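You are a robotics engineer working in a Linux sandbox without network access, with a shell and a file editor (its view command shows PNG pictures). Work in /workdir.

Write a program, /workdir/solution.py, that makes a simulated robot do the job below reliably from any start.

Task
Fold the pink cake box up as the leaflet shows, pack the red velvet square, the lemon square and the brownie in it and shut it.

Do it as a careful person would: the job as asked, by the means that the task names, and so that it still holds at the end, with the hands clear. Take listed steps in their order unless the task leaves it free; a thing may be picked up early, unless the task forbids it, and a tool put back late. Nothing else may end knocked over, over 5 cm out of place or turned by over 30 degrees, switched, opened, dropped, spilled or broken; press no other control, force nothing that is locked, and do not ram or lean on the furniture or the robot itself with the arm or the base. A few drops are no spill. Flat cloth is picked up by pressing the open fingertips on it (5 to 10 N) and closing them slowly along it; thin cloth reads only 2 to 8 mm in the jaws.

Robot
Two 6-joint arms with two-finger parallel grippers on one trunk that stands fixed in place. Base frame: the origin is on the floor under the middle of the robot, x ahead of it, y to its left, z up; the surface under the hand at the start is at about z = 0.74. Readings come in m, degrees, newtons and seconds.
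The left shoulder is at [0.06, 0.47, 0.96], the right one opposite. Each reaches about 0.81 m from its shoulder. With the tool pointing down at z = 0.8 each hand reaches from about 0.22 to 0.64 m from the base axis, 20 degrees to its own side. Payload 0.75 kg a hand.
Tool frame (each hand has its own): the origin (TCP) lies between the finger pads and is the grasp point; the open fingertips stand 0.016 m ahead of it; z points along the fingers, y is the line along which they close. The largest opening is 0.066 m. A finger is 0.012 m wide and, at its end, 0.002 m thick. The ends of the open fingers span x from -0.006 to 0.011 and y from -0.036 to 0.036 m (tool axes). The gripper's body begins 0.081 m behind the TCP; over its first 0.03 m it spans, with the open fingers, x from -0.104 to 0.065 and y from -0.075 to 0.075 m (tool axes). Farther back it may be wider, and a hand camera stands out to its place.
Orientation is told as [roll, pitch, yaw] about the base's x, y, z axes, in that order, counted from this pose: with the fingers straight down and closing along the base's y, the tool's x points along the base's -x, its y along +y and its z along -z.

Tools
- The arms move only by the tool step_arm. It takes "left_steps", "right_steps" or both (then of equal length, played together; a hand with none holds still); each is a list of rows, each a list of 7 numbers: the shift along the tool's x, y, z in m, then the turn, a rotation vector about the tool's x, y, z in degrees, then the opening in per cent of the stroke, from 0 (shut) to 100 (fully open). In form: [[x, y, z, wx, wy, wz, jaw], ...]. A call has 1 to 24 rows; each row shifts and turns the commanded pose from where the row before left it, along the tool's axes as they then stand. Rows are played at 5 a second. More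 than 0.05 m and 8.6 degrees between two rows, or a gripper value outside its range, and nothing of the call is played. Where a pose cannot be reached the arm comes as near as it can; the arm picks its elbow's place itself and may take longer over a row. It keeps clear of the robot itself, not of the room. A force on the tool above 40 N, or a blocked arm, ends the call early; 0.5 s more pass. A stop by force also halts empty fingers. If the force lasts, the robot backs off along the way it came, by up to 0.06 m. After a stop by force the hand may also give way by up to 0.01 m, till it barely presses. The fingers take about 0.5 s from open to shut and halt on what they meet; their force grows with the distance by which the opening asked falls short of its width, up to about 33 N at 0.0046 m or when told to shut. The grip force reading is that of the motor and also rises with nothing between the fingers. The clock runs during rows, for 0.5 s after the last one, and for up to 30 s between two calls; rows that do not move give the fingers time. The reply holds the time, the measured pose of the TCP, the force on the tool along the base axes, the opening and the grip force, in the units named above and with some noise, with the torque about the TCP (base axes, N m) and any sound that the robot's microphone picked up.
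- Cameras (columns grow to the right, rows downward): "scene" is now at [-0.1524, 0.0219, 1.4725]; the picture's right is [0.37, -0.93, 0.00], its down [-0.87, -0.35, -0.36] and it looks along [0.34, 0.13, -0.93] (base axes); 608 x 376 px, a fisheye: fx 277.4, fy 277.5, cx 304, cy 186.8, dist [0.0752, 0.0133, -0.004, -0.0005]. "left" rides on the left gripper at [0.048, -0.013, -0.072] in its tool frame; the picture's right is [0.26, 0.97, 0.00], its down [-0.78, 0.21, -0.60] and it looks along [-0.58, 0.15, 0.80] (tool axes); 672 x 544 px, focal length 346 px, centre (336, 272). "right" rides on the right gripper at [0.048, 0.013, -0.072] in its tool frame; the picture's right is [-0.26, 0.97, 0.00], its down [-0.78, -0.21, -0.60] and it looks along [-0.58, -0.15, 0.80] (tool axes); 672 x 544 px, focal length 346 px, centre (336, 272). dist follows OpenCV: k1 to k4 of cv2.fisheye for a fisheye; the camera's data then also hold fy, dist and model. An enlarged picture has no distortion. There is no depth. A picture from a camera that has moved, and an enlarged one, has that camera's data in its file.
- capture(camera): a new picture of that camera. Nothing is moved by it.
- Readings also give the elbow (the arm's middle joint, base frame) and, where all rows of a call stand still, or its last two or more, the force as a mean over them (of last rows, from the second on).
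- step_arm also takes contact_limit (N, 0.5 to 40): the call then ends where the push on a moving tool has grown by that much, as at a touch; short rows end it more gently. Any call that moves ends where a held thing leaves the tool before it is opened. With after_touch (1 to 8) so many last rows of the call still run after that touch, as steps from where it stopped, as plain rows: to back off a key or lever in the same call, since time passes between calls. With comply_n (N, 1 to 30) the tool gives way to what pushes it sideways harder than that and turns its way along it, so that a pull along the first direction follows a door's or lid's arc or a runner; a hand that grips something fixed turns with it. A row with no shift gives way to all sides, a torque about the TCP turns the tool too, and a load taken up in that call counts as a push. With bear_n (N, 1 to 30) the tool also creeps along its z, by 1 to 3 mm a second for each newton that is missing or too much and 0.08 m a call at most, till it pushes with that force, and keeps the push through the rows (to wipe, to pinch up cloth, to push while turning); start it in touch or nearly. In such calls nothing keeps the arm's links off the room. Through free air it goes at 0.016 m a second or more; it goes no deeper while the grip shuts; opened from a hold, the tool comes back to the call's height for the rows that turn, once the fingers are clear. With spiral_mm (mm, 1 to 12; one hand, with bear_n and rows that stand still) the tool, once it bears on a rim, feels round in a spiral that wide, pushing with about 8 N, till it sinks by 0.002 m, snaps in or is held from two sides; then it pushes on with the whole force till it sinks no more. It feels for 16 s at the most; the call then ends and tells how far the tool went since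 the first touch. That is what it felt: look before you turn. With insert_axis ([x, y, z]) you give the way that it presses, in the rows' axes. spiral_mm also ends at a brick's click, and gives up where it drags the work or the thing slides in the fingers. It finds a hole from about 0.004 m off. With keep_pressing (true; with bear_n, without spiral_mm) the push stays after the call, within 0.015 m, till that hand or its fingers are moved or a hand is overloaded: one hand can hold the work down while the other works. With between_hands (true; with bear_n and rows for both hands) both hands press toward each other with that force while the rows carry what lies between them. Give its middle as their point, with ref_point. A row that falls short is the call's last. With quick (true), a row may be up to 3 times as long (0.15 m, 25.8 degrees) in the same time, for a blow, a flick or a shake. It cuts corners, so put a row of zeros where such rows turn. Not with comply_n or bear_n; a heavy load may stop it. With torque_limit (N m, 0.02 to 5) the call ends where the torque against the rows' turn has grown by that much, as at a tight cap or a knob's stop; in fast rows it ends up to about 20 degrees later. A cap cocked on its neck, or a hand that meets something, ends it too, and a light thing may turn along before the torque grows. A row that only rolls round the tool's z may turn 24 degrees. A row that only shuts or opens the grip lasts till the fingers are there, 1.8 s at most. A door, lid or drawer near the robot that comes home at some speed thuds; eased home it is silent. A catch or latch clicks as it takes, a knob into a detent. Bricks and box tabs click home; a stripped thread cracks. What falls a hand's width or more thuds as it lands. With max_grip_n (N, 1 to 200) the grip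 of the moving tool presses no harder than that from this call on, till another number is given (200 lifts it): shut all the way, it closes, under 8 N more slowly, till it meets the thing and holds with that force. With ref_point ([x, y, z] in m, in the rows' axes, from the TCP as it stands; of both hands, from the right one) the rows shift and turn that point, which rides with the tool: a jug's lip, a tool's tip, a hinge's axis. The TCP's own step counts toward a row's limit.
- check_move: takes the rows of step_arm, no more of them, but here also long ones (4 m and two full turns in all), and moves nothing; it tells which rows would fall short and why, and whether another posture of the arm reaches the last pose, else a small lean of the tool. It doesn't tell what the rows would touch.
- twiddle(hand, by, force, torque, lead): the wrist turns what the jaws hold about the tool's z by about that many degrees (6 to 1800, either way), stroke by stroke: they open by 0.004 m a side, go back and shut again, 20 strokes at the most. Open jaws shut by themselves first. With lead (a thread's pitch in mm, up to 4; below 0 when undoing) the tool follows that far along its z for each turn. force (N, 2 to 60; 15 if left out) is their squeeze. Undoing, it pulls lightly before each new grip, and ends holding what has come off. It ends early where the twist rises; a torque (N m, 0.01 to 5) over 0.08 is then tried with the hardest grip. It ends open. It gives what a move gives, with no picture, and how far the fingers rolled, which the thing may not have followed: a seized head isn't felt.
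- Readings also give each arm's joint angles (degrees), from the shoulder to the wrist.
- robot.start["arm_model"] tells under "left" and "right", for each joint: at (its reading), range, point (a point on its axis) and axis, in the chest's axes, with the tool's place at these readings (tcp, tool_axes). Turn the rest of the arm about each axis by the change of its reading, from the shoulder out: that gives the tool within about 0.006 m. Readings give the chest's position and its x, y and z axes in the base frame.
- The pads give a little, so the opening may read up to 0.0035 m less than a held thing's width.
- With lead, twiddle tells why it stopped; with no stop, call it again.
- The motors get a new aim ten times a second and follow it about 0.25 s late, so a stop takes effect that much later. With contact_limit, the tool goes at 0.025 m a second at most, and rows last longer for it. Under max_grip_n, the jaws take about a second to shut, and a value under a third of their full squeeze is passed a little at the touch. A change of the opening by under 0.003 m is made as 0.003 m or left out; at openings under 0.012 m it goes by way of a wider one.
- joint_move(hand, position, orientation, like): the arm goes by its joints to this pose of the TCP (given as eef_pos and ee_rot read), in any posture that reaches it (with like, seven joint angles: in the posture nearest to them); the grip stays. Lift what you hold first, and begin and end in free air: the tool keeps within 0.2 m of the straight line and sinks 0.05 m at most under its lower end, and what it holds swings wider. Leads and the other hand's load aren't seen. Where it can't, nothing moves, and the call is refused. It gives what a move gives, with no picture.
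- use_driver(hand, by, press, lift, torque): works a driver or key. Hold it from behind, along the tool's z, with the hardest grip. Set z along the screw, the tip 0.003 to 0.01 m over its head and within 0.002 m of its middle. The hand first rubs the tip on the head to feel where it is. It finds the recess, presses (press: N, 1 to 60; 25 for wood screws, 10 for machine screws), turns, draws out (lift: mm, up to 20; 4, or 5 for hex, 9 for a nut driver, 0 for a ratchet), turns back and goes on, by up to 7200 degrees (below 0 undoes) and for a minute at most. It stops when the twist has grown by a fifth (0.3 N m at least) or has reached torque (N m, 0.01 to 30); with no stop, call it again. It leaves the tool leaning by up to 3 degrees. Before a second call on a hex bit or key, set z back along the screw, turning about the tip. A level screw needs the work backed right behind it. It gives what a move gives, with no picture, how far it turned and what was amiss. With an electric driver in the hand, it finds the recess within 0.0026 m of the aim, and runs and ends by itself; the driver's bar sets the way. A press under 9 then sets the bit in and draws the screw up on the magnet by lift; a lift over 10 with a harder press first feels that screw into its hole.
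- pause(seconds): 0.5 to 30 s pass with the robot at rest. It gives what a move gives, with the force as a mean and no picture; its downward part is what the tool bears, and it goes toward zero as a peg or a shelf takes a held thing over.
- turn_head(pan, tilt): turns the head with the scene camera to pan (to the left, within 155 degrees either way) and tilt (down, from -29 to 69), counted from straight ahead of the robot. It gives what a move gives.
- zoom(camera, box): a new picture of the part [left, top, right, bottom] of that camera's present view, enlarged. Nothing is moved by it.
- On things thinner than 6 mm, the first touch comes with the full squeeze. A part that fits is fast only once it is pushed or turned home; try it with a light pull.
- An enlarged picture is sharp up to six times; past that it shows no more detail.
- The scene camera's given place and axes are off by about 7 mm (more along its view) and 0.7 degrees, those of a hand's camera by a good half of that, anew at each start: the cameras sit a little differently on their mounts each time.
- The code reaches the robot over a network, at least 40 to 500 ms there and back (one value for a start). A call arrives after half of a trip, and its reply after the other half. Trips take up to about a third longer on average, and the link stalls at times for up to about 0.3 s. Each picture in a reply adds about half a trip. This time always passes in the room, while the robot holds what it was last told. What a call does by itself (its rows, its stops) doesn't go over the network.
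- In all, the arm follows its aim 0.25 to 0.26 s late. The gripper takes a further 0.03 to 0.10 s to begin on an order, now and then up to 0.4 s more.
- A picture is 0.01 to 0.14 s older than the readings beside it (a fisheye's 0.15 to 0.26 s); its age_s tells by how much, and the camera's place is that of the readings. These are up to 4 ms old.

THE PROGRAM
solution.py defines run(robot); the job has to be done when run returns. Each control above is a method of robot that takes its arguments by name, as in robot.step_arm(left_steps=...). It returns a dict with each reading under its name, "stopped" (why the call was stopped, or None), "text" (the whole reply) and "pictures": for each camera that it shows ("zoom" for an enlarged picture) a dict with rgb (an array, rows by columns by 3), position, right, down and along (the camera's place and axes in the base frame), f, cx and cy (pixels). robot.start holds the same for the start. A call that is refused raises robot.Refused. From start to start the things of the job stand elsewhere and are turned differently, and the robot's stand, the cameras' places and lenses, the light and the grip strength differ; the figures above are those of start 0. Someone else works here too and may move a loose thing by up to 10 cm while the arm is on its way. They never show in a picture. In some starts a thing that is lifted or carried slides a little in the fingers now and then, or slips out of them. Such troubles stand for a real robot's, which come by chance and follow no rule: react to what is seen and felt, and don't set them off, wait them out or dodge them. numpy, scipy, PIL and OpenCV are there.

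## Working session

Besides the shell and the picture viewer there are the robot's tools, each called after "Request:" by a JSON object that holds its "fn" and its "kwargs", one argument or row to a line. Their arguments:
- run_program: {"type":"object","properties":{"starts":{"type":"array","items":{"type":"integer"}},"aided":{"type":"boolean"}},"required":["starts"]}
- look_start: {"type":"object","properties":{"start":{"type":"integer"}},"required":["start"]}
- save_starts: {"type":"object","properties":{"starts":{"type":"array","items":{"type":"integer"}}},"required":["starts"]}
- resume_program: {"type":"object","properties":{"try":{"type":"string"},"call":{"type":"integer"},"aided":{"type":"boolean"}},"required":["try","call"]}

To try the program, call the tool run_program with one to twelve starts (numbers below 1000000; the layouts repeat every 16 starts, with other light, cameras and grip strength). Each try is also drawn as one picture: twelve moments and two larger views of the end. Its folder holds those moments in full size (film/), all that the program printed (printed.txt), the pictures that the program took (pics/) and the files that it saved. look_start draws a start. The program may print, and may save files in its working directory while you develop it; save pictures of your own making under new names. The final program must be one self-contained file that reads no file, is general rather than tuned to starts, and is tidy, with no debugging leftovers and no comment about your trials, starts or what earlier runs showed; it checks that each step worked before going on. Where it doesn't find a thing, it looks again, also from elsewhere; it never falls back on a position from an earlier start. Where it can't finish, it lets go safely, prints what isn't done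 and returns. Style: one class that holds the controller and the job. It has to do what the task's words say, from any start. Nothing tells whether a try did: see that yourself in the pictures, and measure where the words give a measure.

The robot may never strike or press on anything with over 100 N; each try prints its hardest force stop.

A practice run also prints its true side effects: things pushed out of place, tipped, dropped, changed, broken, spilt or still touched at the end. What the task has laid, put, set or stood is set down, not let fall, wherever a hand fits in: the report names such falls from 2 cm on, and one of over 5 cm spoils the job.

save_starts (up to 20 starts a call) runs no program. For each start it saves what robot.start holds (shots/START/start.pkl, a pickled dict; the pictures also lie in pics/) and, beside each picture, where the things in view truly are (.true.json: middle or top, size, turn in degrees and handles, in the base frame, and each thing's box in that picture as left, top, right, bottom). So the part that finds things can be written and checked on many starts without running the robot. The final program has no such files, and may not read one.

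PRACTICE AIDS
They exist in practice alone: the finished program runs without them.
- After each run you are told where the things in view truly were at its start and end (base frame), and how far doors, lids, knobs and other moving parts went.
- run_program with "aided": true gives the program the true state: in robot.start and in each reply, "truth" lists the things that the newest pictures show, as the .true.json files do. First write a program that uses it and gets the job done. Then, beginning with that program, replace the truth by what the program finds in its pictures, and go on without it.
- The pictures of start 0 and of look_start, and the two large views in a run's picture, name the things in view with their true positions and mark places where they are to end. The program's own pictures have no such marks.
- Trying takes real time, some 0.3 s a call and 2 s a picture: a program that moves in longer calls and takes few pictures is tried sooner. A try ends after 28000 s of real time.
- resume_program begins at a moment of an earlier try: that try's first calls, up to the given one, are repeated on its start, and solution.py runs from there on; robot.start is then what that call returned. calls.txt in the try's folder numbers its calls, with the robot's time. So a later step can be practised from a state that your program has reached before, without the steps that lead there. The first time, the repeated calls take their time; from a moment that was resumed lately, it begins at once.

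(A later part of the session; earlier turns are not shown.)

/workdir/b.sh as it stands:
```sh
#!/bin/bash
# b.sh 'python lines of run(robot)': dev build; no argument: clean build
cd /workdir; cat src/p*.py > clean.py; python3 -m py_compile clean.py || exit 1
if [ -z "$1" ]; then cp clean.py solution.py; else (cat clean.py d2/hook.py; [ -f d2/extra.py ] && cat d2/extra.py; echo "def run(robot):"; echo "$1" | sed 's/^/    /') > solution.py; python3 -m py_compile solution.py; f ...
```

```bash
cd /workdir && cat src/p5_cakes.py src/p6_job.py
```

```text
    # ------------------------------------------------------------------ seeing the cakes

    def table_view(self):
        """The head camera's picture of the whole table, and its camera."""
        view = self.head_view(np.array([.42, 0, TABLE]), 150, 90)
        return self.head_camera(view), blur(view.rgb, 1)

    def box_place(self, u, v):
        """The pose of something that stands square in the box."""
        origin, axes = self.box_frame()
        return np.r_[(origin + axes @ [u, v, 0] / 1000)[:2], self.box[2]]

    def in_box(self, pose):
        """Where a square stands in the box frame, and by how many degrees it is turned from square."""
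        origin, axes = self.box_frame()
        u, v = (pose - origin)[:2] @ axes[:2, :2] * 1000
        return u, v, (np.degrees(pose[2] - self.box[2]) + 45) % 90 - 45

    def floor_under(self, pose):
        """The height of what a cake stands on: the card or the table."""
        panel = panel_at(np.array(self.in_box(pose)))
        return CARD * (panel == 0 or panel > 0 and not self.locked)

    def spot_cakes(self, cam, rgb):
        """Note the poses of those cakes that a picture shows."""
        radius = np.hypot(*np.mgrid[-56:57:4, -56:57:4])
        core, ring = radius < 20, (radius > 42) & (radius < 55)
        for name, cake in CAKES.items():
            cells = table_grid(4, cake.height)
            alike = likeness(sample(rgb, project(cam, cells)), table_colour(cam, rgb) * cake.colour, cake.spread)
            _, score, _, (col, row) = cv2.minMaxLoc(cv2.filter2D(alike, -1, core / core.sum() - 2 * ring / ring.sum()))
            guess = cells[row, col] * [1, 1, 0]
            if score > .36 and np.linalg.norm((self.cakes.get(name, guess) - guess)[:2]) < .13:
                pose = fit_cake(cake, cam, rgb, guess, self.floor_under(guess))
                if pose is not None:
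                    self.cakes[name] = pose

    def find_cakes(self):
        """Look for the cakes whose place isn't known: with the head, then from above each side of the table."""
        if len(self.cakes) < len(CAKES):
            self.spot_cakes(*self.table_view())
        for hand in BOTH:
            for u in (-20, 130):
                if len(self.cakes) < len(CAKES):
                    self.fly(hand, Way(np.array([u, 300., 170]), leaning(-10, 0, x=-U), STROKE), 170, WORK_PLACE)
                    view = self.hand_view(hand)
                    self.spot_cakes(self.hand_camera(view), blur(view.rgb, 1))
                    self.spot_cakes(*self.table_view())
                    self.rest(hand)
        for name in CAKES:
            if name not in self.cakes:
                raise Trouble(f'the {name} was not found')

    def leeway(self, cells):
        """For cells 4 mm apart: the distance (mm) from where the card or a hand comes low during the folding."""
        u, v = np.moveaxis((cells - WORK_PLACE)[..., :2] * 1000, -1, 0)
        swept = (np.abs(u - 20) < 110) & (np.abs(v) < 290) | (np.abs(u - 140) < 35) & (v < 0) & (v > -262)
        for share in np.linspace(0, 1, 5):
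            origin, axes = self.box_frame(self.box + share * (WORK_PLACE - self.box))
            swept |= panel_at((cells - origin) @ axes * 1000) >= 0
        return 4 * cv2.distanceTransform(np.uint8(~swept), cv2.DIST_L2, 5)

    def cake_in_the_way(self):
        cells = table_grid(4)
        leeway = self.leeway(cells)
        for name, pose in self.cakes.items():
            if leeway.flat[np.linalg.norm((cells - pose)[..., :2], axis=-1).argmin()] < (28 if name in self.parked else 40):
                return name

    def free_spot(self, hand, name):
        """The nearest place on the bare table where a cake is out of the way and can be taken again."""
        cam, rgb = self.table_view()
        cells = table_grid(4)
        bare = likeness(sample(rgb, project(cam, cells)), table_colour(cam, rgb), (.3, .08, .07)) > .12
        for other, pose in self.cakes.items():
            for z in (0, CAKES[other].height):
                at_z = cells + (cam.p - cells) * z / 1000 / (cam.p[2] - TABLE)
                bare |= np.linalg.norm((at_z - pose)[..., :2], axis=-1) < .038
        allowed = (4 * cv2.distanceTransform(np.uint8(bare), cv2.DIST_L2, 5) > 34) & (self.leeway(cells) > 45)
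        allowed &= (np.abs(SIDE[hand] * cells[..., 1] - .29) < .09) & (np.abs(cells[..., 0] - .48) < .15)
        for other, pose in self.cakes.items():
            allowed &= (np.abs(cells - pose)[..., :2] > (.062, .084)).any(-1) | (other == name)
        if not allowed.any():
            raise Trouble(f'there is no free place for the {name}')
        spots = cells[allowed][:, :2]
        return np.r_[spots[np.linalg.norm(spots - self.cakes[name][:2], axis=1).argmin()], SIDE[hand] * .1]

    # ------------------------------------------------------------------ handling the cakes

    @staticmethod
    def cake_way(name, z, jaw):
        """The waypoint, in a cake's own frame, that holds it z mm above the table."""
        return Way(UP * (CAKES[name].height - 14 + z), leaning(-12, 0, x=U), jaw)

    def go_over(self, hand, name, stops, jaw=0., step=12, hold=1):
        """Take the hand through stops, each of them a pose of the cake and its height above the table."""
        ways = [self.to_base(hand, self.cake_way(name, z, jaw), pose) for pose, z in stops]
        self.play({hand: self.line(hand, ways, step, 5)}, hold)

    def best_grip(self, hand, name, pose):
        """The cake's pose, turned by so many quarters that the gripper has room and the wrist turns little."""
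        origin, axes = self.box_frame()
        R, t = map(np.array, zip(*panel_poses(self.angle).values()))
        card = np.einsum('nij,nj->ni', R[CUTS.panel], CUTS.p) + t[CUTS.panel]
        things = np.vstack([PLATFORM_EDGE, origin + card[card[:, 2] > 8] @ axes.T / 1000] + [
            cake_outline(place, CAKES[other].height) for other, place in self.cakes.items()])
        x, y, yaw = pose
        grips = []
        for twist in SIDE[hand] * yaw % (np.pi / 2) + np.pi / 2 * np.arange(-1, 3):
            pose = np.array([x, y, SIDE[hand] * twist])
            low, high = (self.to_base(hand, self.cake_way(name, z, 0), pose) for z in (0, 85))
            try:
                roll = self.posture(hand, high.p, high.R)[5]
            except Trouble:
                continue
            if abs(roll - twist + 2.5) < 1:
                points = ((things - low.p) @ low.R * 1000)[:, None]
                room = np.linalg.norm(points - np.clip(points, GRIPPER[:, 0], GRIPPER[:, 1]), axis=-1).min()
                grips.append((min(room, 20) - 3 * abs(twist), *pose))
        if not grips:
            raise Trouble(f'the {name} is out of reach')
        return np.array(max(grips)[1:])

    def pick_cake(self, hand, name):
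        """Hover over a cake until the hand's camera shows it between the fingers, and grip it lightly."""
        pose, jaw = self.best_grip(hand, name, self.cakes.pop(name)), 60
        floor = self.floor_under(pose)
        self.fly(hand, self.cake_way(name, floor + 28, jaw), 110, pose)
        for _ in range(4):
            self.settle(hand)
            view = self.hand_view(hand)
            before, pose = pose, fit_cake(CAKES[name], self.hand_camera(view), blur(view.rgb, 1), pose, floor)
            if pose is None:
                break
            self.go_over(hand, name, [(pose, floor + 28), (pose, floor + 20)], jaw)
            if (np.abs(pose - before) < (.006, .006, .1)).all():
                self.settle(hand)
                self.go_over(hand, name, [(pose, floor)], jaw, 5)
                self.settle(hand, rounds=2)
                self.set_jaws(hand, 0, 9, max_grip_n=3.5)
                if abs(self.opening(hand) - 44) < 6:
                    return pose
                break
        raise Trouble(f'the {name} was not between the fingers')

    def carry_cake(self, hand, name, legs, floor):
        """Carry the held cake along the legs, checking that it is still there, and set it down at their end."""
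        pose = legs[-1][-1][0]
        self.carrying = True
        try:
            for stops in legs:
                self.go_over(hand, name, stops)
                self.settle(hand, rounds=2)
                if self.opening(hand) < 38:
                    raise Trouble(f'the {name} slipped out')
            self.go_over(hand, name, [(pose, floor)], step=3, hold=2)
        finally:
            self.carrying = False
        self.set_jaws(hand, 52, 4)
        self.cakes[name] = pose

    def hand_for(self, name):
        return 'left' if self.in_box(self.cakes[name])[1] + 54 * CAKES[name].slot > 0 else 'right'

    def park_cake(self, name):
        """Set a cake aside."""
        hand = self.hand_for(name)
        spot = self.free_spot(hand, name)
        pose = self.pick_cake(hand, name)
        self.carry_cake(hand, name, [[(pose, 38), ((pose + spot) / 2, 38), (spot, 38)], [(spot, 8)]], 0)
        self.parked.add(name)
        self.go_over(hand, name, [(spot, 30)], 52, 6)

    def way_in(self, v, u=4):
        """Stops that lead down into the box in front of the overhanging flap."""
        return [(self.box_place(u, v), z) for u, z in ((-10, 85), (-9, 45), (u, 10))]

    def outer_cakes(self):
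        """How far to the left the left and the right cake stand in the box."""
        return [self.in_box(self.cakes[name])[1] for name, cake in CAKES.items() if cake.slot]

    def pack_cake(self, name):
        """Put a cake in its slot; the outer slots are as far out as the fingers have room."""
        hand = self.hand_for(name)
        slot = CAKES[name].slot
        stops = self.way_in(47 * slot if slot else np.mean(self.outer_cakes()))
        pose = self.pick_cake(hand, name)
        beside = self.box_place(-10, self.in_box(pose)[1])
        self.carry_cake(hand, name, [[(pose, 85), ((pose + beside) / 2, 85), (beside, 85), stops[0]], stops[1:]], CARD)
        self.go_over(hand, name, [(stops[2][0], 22)] + stops[1::-1], 52, 6)

    def spread_cakes(self):
        """Open the jaws between the outer cakes, to make room for the middle one."""
        stops, name = self.way_in(2, 8), 'lemon square'
        self.fly('right', self.cake_way(name, 85, 0), 100, stops[0][0])
        self.settle('right')
        self.go_over('right', name, stops[1:] + [(stops[2][0], CARD)], step=8)
        self.settle('right')
        here = self.aim('right')
        self.go('right', [here._replace(jaw=jaw) for jaw in (20, *range(30, 56, 5), 55, 55, 55, 43, 30)],
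                hold=1, max_grip_n=200)
        self.go_over('right', name, stops[1::-1], 30)

    def gather_cake(self, name):
        """Nudge a cake away from the side wall, so that the lid's wing can't land on it."""
        u, v, _ = self.in_box(self.cakes[name])
        hand, low = 'left' if v > 0 else 'right', CARD + CAKES[name].height - 8

        def way(v, z):
            return Way(np.array([u + 1 - max(0, z - 40) / 3, v, z]), leaning(-15, -8, x=V))

        self.fly(hand, way(78, 75), 110)
        self.settle(hand, 2)
        self.go(hand, [way(80, 45), way(91, 41)], step=8, hold=1)
        self.settle(hand, rounds=2)
        self.go(hand, [way(92, low), way(81, low)], step=3, hold=3)
        self.go(hand, [way(86, low), way(86, 40), way(78, 75)], step=8)

    # ------------------------------------------------------------------ the job

    def attempt(self, action, *arguments):
        """Do one action, get free if it goes wrong, and look at the result."""
        try:
            action(*arguments)
            self.rest()
        except (Trouble, self.robot.Refused) as trouble:
            print(f'{action.__name__}: {trouble}')
            self.get_clear()
        self.look()

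    def make_room(self):
        """Set aside the cakes that lie where the walls are to be folded."""
        for _ in range(8):
            self.find_cakes()
            name = self.cake_in_the_way()
            if not name:
                return
            self.attempt(self.park_cake, name)
        raise Trouble('the cakes are in the way of the folding')

    def ensure(self, goal, next_action, tries):
        """Do what next_action() names, until it names nothing more."""
        for _ in range(tries):
            if len(self.locked) < 2:
                self.make_room()
            action = next_action()
            if not action:
                return
            self.attempt(*action)
        if next_action():
            raise Trouble(goal)

    def strayed(self, distance, degrees):
        gap = self.box - WORK_PLACE
        return np.hypot(*gap[:2]) * 1000 > distance or abs(np.degrees(gap[2])) > degrees

    def get_bearings(self):
        for hand in BOTH:
            self.anchor(hand)
        self.rest()
        self.reply = self.robot.turn_head(pan=0, tilt=50)
        self.head.fisheye = self.robot.capture(camera='scene')['pictures']['scene']
        for _ in range(3):
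            if not self.find_blank():
                continue
            surveyed = self.survey()
            self.rest()
            if surveyed:
                view = self.box_view()
                self.align_head_camera(view)
                if self.track(view)[1] < .02:
                    return
            self.head.error, self.head.backdrop = np.zeros(6), None
        raise Trouble('the flat box was not found')

    def next_for_front(self):
        if self.angle['front'] < 55:
            if self.strayed(15, 5):
                return self.slide_blank,
            return (self.prise_front,) if self.angle['front'] < 15 else (self.squeeze_front,)

    def next_for_back(self):
        if self.angle['back'] < 60:
            if self.angle['back'] < 20 and self.strayed(13, 4):
                return self.slide_blank,
            return (self.prise_wing,) if self.angle['right wing'] < 11 else (self.roll_back,)

    def next_for_ears(self):
        for hand in BOTH:
            if min(self.angle[hand + ' front ear'], self.angle[hand + ' back ear']) < EAR_IN:
                return (self.slide_blank,) if self.strayed(20, 6) else (self.fold_ears, hand)

    def next_for_sides(self):
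        for hand in ('right', 'left'):
            if self.angle[hand + ' outer'] > 80 and (self.clicked[hand] or self.pressed[hand] > 1):
                self.locked.add(hand)
            else:
                self.locked.discard(hand)
                if self.angle[hand + ' outer'] > 80:
                    return self.seat_tab, hand
                if not self.locked and self.strayed(20, 6):
                    return self.slide_blank,
                if self.angle[hand + ' outer'] > 18:
                    return self.roll_side, hand
                return (self.prise_side, hand) if self.side_edge(hand)[2] < 6 else (self.lift_side, hand)

    def next_for_lid_parts(self):
        if self.strayed(12, 4):
            return self.shift_box,
        if self.angle['front'] < 85:
            return self.stand_front,
        if self.angle['flap'] < 45:
            return self.fold_flap,
        if min(self.angle['left wing'], self.angle['right wing']) < 40:
            return self.fold_wings,

    def next_for_packing(self):
        self.find_cakes()
        places = {name: self.in_box(self.cakes[name]) for name in CAKES}
        astray = [name for name, (u, v, twist) in places.items()
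                  if abs(u - 4) > 12 or abs(v - 60 * CAKES[name].slot) > 22 or abs(twist) > 25]
        for name in astray[:1] or CAKES:
            u, v, _ = np.abs(places[name])
            if u < 44 and 54 < v < 100:
                if v > 68:
                    raise Trouble(f'the {name} lies against a side wall')
                return self.gather_cake, name
        if astray:
            if not CAKES[astray[0]].slot and np.ptp(self.outer_cakes()) < 110:
                return self.spread_cakes,
            return self.pack_cake, astray[0]

    def next_for_shutting(self):
        if self.angle['lid'] > 60:
            return None
        if self.strayed(12, 4) and self.angle['back'] < 80:
            return self.shift_box,
        if min(self.angle['left wing'], self.angle['right wing']) < 88:
            return self.tuck_wings,
        return self.shut_lid,

    def raise_front(self):
        self.ensure('the front wall is not up', self.next_for_front, 12)

    def raise_back(self):
        self.ensure('the back wall is not up', self.next_for_back, 12)

    def turn_ears_in(self):
        self.ensure('the ears are not folded in', self.next_for_ears, 7)

    def lock_sides(self):
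        self.ensure('the side walls are not locked', self.next_for_sides, 18)
        for hand in BOTH:
            for part, angle in LOCKED_SIDE.items():
                self.angle[f'{hand} {part}'] = angle
                self.settled.add(f'{hand} {part}')

    def fold_lid_parts(self):
        self.ensure('the tuck flap and the wings are not folded', self.next_for_lid_parts, 10)

    def pack_cakes(self):
        self.ensure('the cakes are not packed', self.next_for_packing, 16)

    def shut(self):
        for _ in range(3):
            self.ensure('the lid is not shut', self.next_for_shutting, 6)
            self.attempt(self.press_lid)
            if self.angle['lid'] > 82:
                return
        raise Trouble('the lid does not stay shut')

    def steps(self):
        return [self.get_bearings, self.raise_front, self.raise_back, self.turn_ears_in, self.lock_sides,
                self.fold_lid_parts, self.pack_cakes, self.shut]

    def run(self):
        try:
            for step in self.steps():
                step()
        except (Trouble, self.robot.Refused) as trouble:
            print('Not done:', trouble)


def run(robot):
    CakeBoxJob(robot).run()
```

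```bash
cd /workdir && cat d2/hook.py d2/extra.py
```

```text
# ======================================================================= dev hook
import pickle, time, glob, os
np.set_printoptions(precision=1,suppress=True,linewidth=200)
MOCK=False; LAG=[]
def short(n):
    w=n.replace('pink cake box','').split()
    if not w: return 'base'
    if w[0] in BOTH: return w[0]+' '+{'front':'front ear','back':'back ear','lid':'wing','outer':'outer','wall':'top','inner':'inner'}[w[1]]
    return {'tuck':'flap'}.get(w[0],w[0])
def abbr(n): return n.replace('left ','L').replace('right ','R').replace('front ear','fe').replace('back ear','be').replace('outer','o').replace('inner','i').replace('top','t').replace('wing','w').replace('front','F').replace('back','B').replace('flap','fl')
def parts(truth): return {short(t['name']):t for t in truth or [] if t['name'].startswith('pink') and 'inside' not in t['name']}
def true_angles(T):
    A={n:t['now'] for n,t in T.items() if 'now' in t}
    if 'base' not in T: return A
    y=np.radians(T['base']['yaw']+90)
    def el(k,sg):
        X=[np.array(T[g+k]['axis'])*m*sg for g,m in(('left ',1),('right ',-1)) if g+k in T]
        if X: x=np.mean(X,0); return (np.degrees(np.arctan2(x[2],sg*(x[0]*np.cos(y)+x[1]*np.sin(y))))+60)%360-60
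    for n,a in(('back',el('back ear',1)),('front',el('front ear',-1))):
        if n not in A and a is not None: A[n]=a
    a=el('wing',1)
    if 'lid' not in A and a is not None and 'back' in A: A['lid']=a-A['back']
    return A
def true_box(T):
    A=panel_poses(true_angles(T)); M=[[0,0]]; X=[T['base']['centre'][:2]]
    for n,t in T.items():
        par=PANELS[n].parent
        if 'pivot' in t and (par=='base' or n.endswith('ear')):
            p=PANELS[n].pivot.copy()
            if n.endswith('ear'): p[0]=73.25*np.sign(PANELS[n].shape[0][0])
            M.append((A[par][0]@p+A[par][1])[:2]/1000); X.append(t['pivot'][:2])
    M=np.array(M)@[1,1j]; X=np.array(X)@[1,1j]; a=np.angle(((X-X.mean())*(M-M.mean()).conj()).sum()) if len(M)>2 else np.radians(T['base']['yaw']+90); c=X.mean()-M.mean()*np.exp(1j*a)
    return np.array([c.real,c.imag,a])
class Spy:
    def __init__(c,r,n=0): c.r=r; c.n=n; c.start=r.start; c.Refused=r.Refused; c.truth=r.start.get('truth'); c.log=[]; c.note=''
    def __getattr__(c,k):
        def f(**kw):
            c.n+=1; r=getattr(c.r,k)(**kw)
            if r.get('pictures'): c.truth=r.get('truth'); c.pic=list(r['pictures'].values())[0]
            if r.get('heard'): c.note+=' <%s>'%r['heard'][:20]
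            if r.get('stopped'): c.note+=' STOP#%d(%s)'%(c.n,'lost' if 'left the tool' in r['stopped'] else 'force '+r['stopped'][:90])
            if k=='step_arm': c.log.append((c.n,{x:r[x] for x in r if x.endswith(('force','opening','eef_pos'))}))
            return r
        return f
class Dev(CakeBoxJob):
    off=None; prev={}; tag=''; shown=False; tries=0
    def play(s,paths,hold=0,**kw):
        super().play(paths,hold,**kw)
        if MOCK or s.reply['stopped']: return
        for h in paths:
            a=s.arm[h]; q=a.q+(a.lead[1]*(1+a.sense)+a.lead[-1]*(1-a.sense))/2-s.sag(h,a.q); fr=sys._getframe(1).f_code.co_name
            if not a.load.any() and (fr in('fly','settle','survey')): LAG.append((h,fr,q,s.joints(h),a.q,a.sense.copy(),s.nominal(h,s.joints(h)),s.reply[h+'_ft_force']))
    def keep(s,name,**kw): pickle.dump(dict(pic=s.robot.pic,truth=s.robot.truth,**kw),open('%s%03d.pk'%(name,s.robot.n),'wb'))
    def state(s): return {k:v for k,v in vars(s).items() if k not in('robot','reply') and not callable(v)}
    def mark(s):
        if not MOCK: pickle.dump(plain(dict(s.state(),calls=s.robot.n)),open('s%03d.pkl'%s.robot.n,'wb'))
    def track(s,view):
        t=time.process_time(); before=plain(dict(box=s.box,angle=s.angle,expected=s.expected,head=s.head,locked=s.locked,settled=s.settled)); x,m=super().track(view); s.keep('v',before=before,tag=s.tag)
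        A=dict(zip(HINGES,x[3:])); T=parts(s.robot.truth); TA=true_angles(T); pose='%d,%d,%.0f'%(*((x[:2]-WORK_PLACE[:2])*1e3).round(),np.degrees(x[2]))
        if 'base' in T:
            d=x[:3]-true_box(T)
            if s.off is None: s.off=d; pose+=' off%s'%(d*[1e3,1e3,57.3])
            e=(d-s.off)*[1e3,1e3,57.3]
            if np.abs(e*[1,1,3]).max()>2: pose+=' ERR%s'%e
            if T['base']['tilt']>1: pose+=' TILT%d'%T['base']['tilt']
        show=[n for n in HINGES if n in s.expected and abs(A[n]-s.angle[n])>2 or abs(TA.get(n,A[n])-s.prev.get(n,0))>5]
        print('#%d'%s.robot.n,s.tag+s.robot.note,'|',' '.join('%s%d'%(abbr(n),round(A[n]))+('' if n not in TA and not T else '?' if n not in TA else '(%d)'%round(TA[n]) if abs(TA[n]-A[n])>3 else '') for n in show),'|',pose,'m%.0f'%(m*1e3) if m>.004 else '')
        if 'cake' in s.tag and 'base' in T:
            b=true_box(T); out=[]
            for t in s.robot.truth:
                if t['name'] in CAKES and (t['name'][0]==s.tag[-1] or s.tag[0] in 'sg' or t['name'][0]=='r'==s.tag[-1]):
                    z=(complex(*t['centre'][:2])-complex(*b[:2]))*np.exp(-1j*b[2])*1e3; mine=s.cakes.get(t['name']); keep=s.box; s.box=x[:3]
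                    out.append('%s %d,%d,%d'%(t['name'][:3],round(z.real),round(z.imag),(t['yaw']-np.degrees(b[2])+45)%90-45)+(' TILT%d'%t['tilt'] if t['tilt']>2 else '')+(' (%.0f,%.0f,%.0f)'%s.in_box(mine) if mine is not None else ' (?)')); s.box=keep
            print('    ',' | '.join(out))
        s.prev=dict(s.prev,**{n:TA.get(n,A[n]) for n in show}); s.robot.note=''; return x,m
    def spot_cakes(s,cam,rgb):
        super().spot_cakes(cam,rgb)
        if sys._getframe(1).f_code.co_name!='view_with_cakes': s.keep('c',cam=plain(cam))
    def hand_view(s,hand):
        v=super().hand_view(hand)
        if sys._getframe(1).f_code.co_name in('pick_cake','side_view'): s.keep('h',cam=plain(s.hand_camera(v)),tag=s.tag)
        return v
    def measure_lid(s,view):
        super().measure_lid(view); print('     side view: lid %.0f flap %.0f'%(s.angle['lid'],s.angle['flap']),'(%s)'%true_angles(parts(s.robot.truth)).get('lid'))
    def attempt(s,action,*a):
        s.tag=action.__name__+''.join(' '+str(x)[0] for x in a); s.tries+=1
        if s.tries>getattr(s,'limit',99): raise Trouble('dev limit')
        super().attempt(action,*a); s.mark()
    def peek(s,tag='',at=(0,0,40),half=64):
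        if MOCK: return
        o,R=s.box_frame(); s.head_view(o+R@np.array(at)/1000,half); T=parts(s.robot.truth); TA=true_angles(T); P=getattr(s,'pk',s.prev)
        s.pk=dict(P,**{n:a for n,a in TA.items() if abs(a-P.get(n,0))>1.5}); pose=''
        if 'base' in T: pose='d%d,%d,%d t%d'%(*((true_box(T)+s.off-s.box)*[1e3,1e3,57.3]).round(),T['base']['tilt'])
        print('  ',tag,s.robot.note,'|',*['%s%d'%(abbr(n),round(a)) for n,a in TA.items() if abs(a-P.get(n,0))>1.5],'|',pose,*[h[0]+'%d,%d,%d'%tuple((s.to_box(h,s.joints(h)).p-s.aim(h).p).round())+' F%d,%d,%d'%tuple(s.reply[h+'_ft_force'])+' o%.0f'%s.opening(h) for h in BOTH if s.aim(h).p[1]<330]); s.robot.note=''
    def watch(s,name,pieces=1,**view):
        """peek after every go() of that primitive"""
        f=getattr(s,name); plain_go=s.go
        def go(hands,ways,*a,**kw):
            n=1 if callable(ways) or len(ways)<5 else min(pieces,len(ways))
            for k in range(n):
                plain_go(hands,ways if n==1 else ways[len(ways)*k//n:len(ways)*(k+1)//n],*a,**kw); s.peek('L%d.%d'%(sys._getframe(1).f_lineno,k),**view)
        def g(*a):
            s.go=go
            try: return f(*a)
            finally: del s.go
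        g.__name__=name; setattr(s,name,g)
import sys,builtins
SEQ=[]; QUIET=False
def print(*a):
    builtins.print(*a,file=open('log.txt','a'))
    if not QUIET: builtins.print(*a)
    else:
        t=' '.join(map(str,a))
        if t[0]=='#': w=t.split('|')[0].split(); SEQ.append(''.join(x[:2] for x in w[1].split('_'))+''.join(x[0].upper() for x in w[2:3] if x[0] in 'lrb')+'!'*('STOP' in t and 'force' in t)+'*'*('click' in t) if len(w)>1 else 'b')
        elif t.startswith(('NOT','end')): builtins.print(' '.join(SEQ),t); SEQ.clear()
        elif t[0]!=' ' or 'side view' in t or 'TILT' in t: SEQ.append('['+t.strip()[:70]+']')
def plain(x):
    if isinstance(x,Camera): return ('CAM',*x)
    if isinstance(x,SimpleNamespace): return SimpleNamespace(**plain(vars(x)))
    if isinstance(x,dict): return {k:plain(v) for k,v in x.items()}
    if type(x) in(tuple,list): return type(x)(plain(v) for v in x)
    return x
def unplain(x):
    if type(x)==tuple and len(x)==5 and isinstance(x[0],str) and x[0]=='CAM': return Camera(*x[1:])
    if isinstance(x,SimpleNamespace): return SimpleNamespace(**unplain(vars(x)))
    if isinstance(x,dict): return {k:unplain(v) for k,v in x.items()}
    if type(x) in(tuple,list): return type(x)(unplain(v) for v in x)
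    return x
def begin(robot,resume=None):
    s=Dev(Spy(robot))
    if type(resume)==list:
        def when(r):
            d,n=r.split('/'); return [float(l.split()[1]) for l in open('/workdir/runs/%s/calls.txt'%d) if l.split()[0]==str(int(n))][0]
        resume=min(resume,key=lambda r:abs(when(r)-robot.start['time']))
    if resume:
        run_,n=resume.split('/'); S=unplain(pickle.load(open(glob.glob('/workdir/runs/%s/s%03d.pkl'%(run_+'_*'*('_' not in run_),int(n)))[0],'rb'))); s.robot.n=S.pop('calls'); S.pop('limit',0); vars(s).update(S); s.tries=0
    if resume and 'settled' not in S:
        for h in BOTH: s.arm[h].limits[4,0]=0
        if s.angle['lid']<20: s.angle['back']+=.45*s.angle['lid']; s.angle['lid']=0
        if len(s.locked)==2: s.lock_sides()
    return s
def play(s,first=None,last=None):
    steps=s.steps(); names=[f.__name__ for f in steps]; t=time.time()
    try:
        for f in steps[names.index(first) if first else 0:names.index(last)+1 if last else None]: f(); s.mark()
    except Trouble as e: print('NOT DONE:',e,s.robot.note)
    finally: print('end #%d sim %ds real %ds cpu %ds'%(s.robot.n,s.reply['time'],time.time()-t,time.process_time())); pickle.dump(s.robot.log,open('log.pk','wb')); pickle.dump(LAG,open('lag.pk','wb'))
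def feel_table(s,hand):
    h=CakeBoxJob.feel_table(s,hand); s.robot.note+=' table%.1f'%h; return h
Dev.feel_table=feel_table
```

```bash
cd /workdir && ./b.sh "global QUIET; QUIET=True; s=begin(robot); play(s)" && echo built
```

```text
built
```

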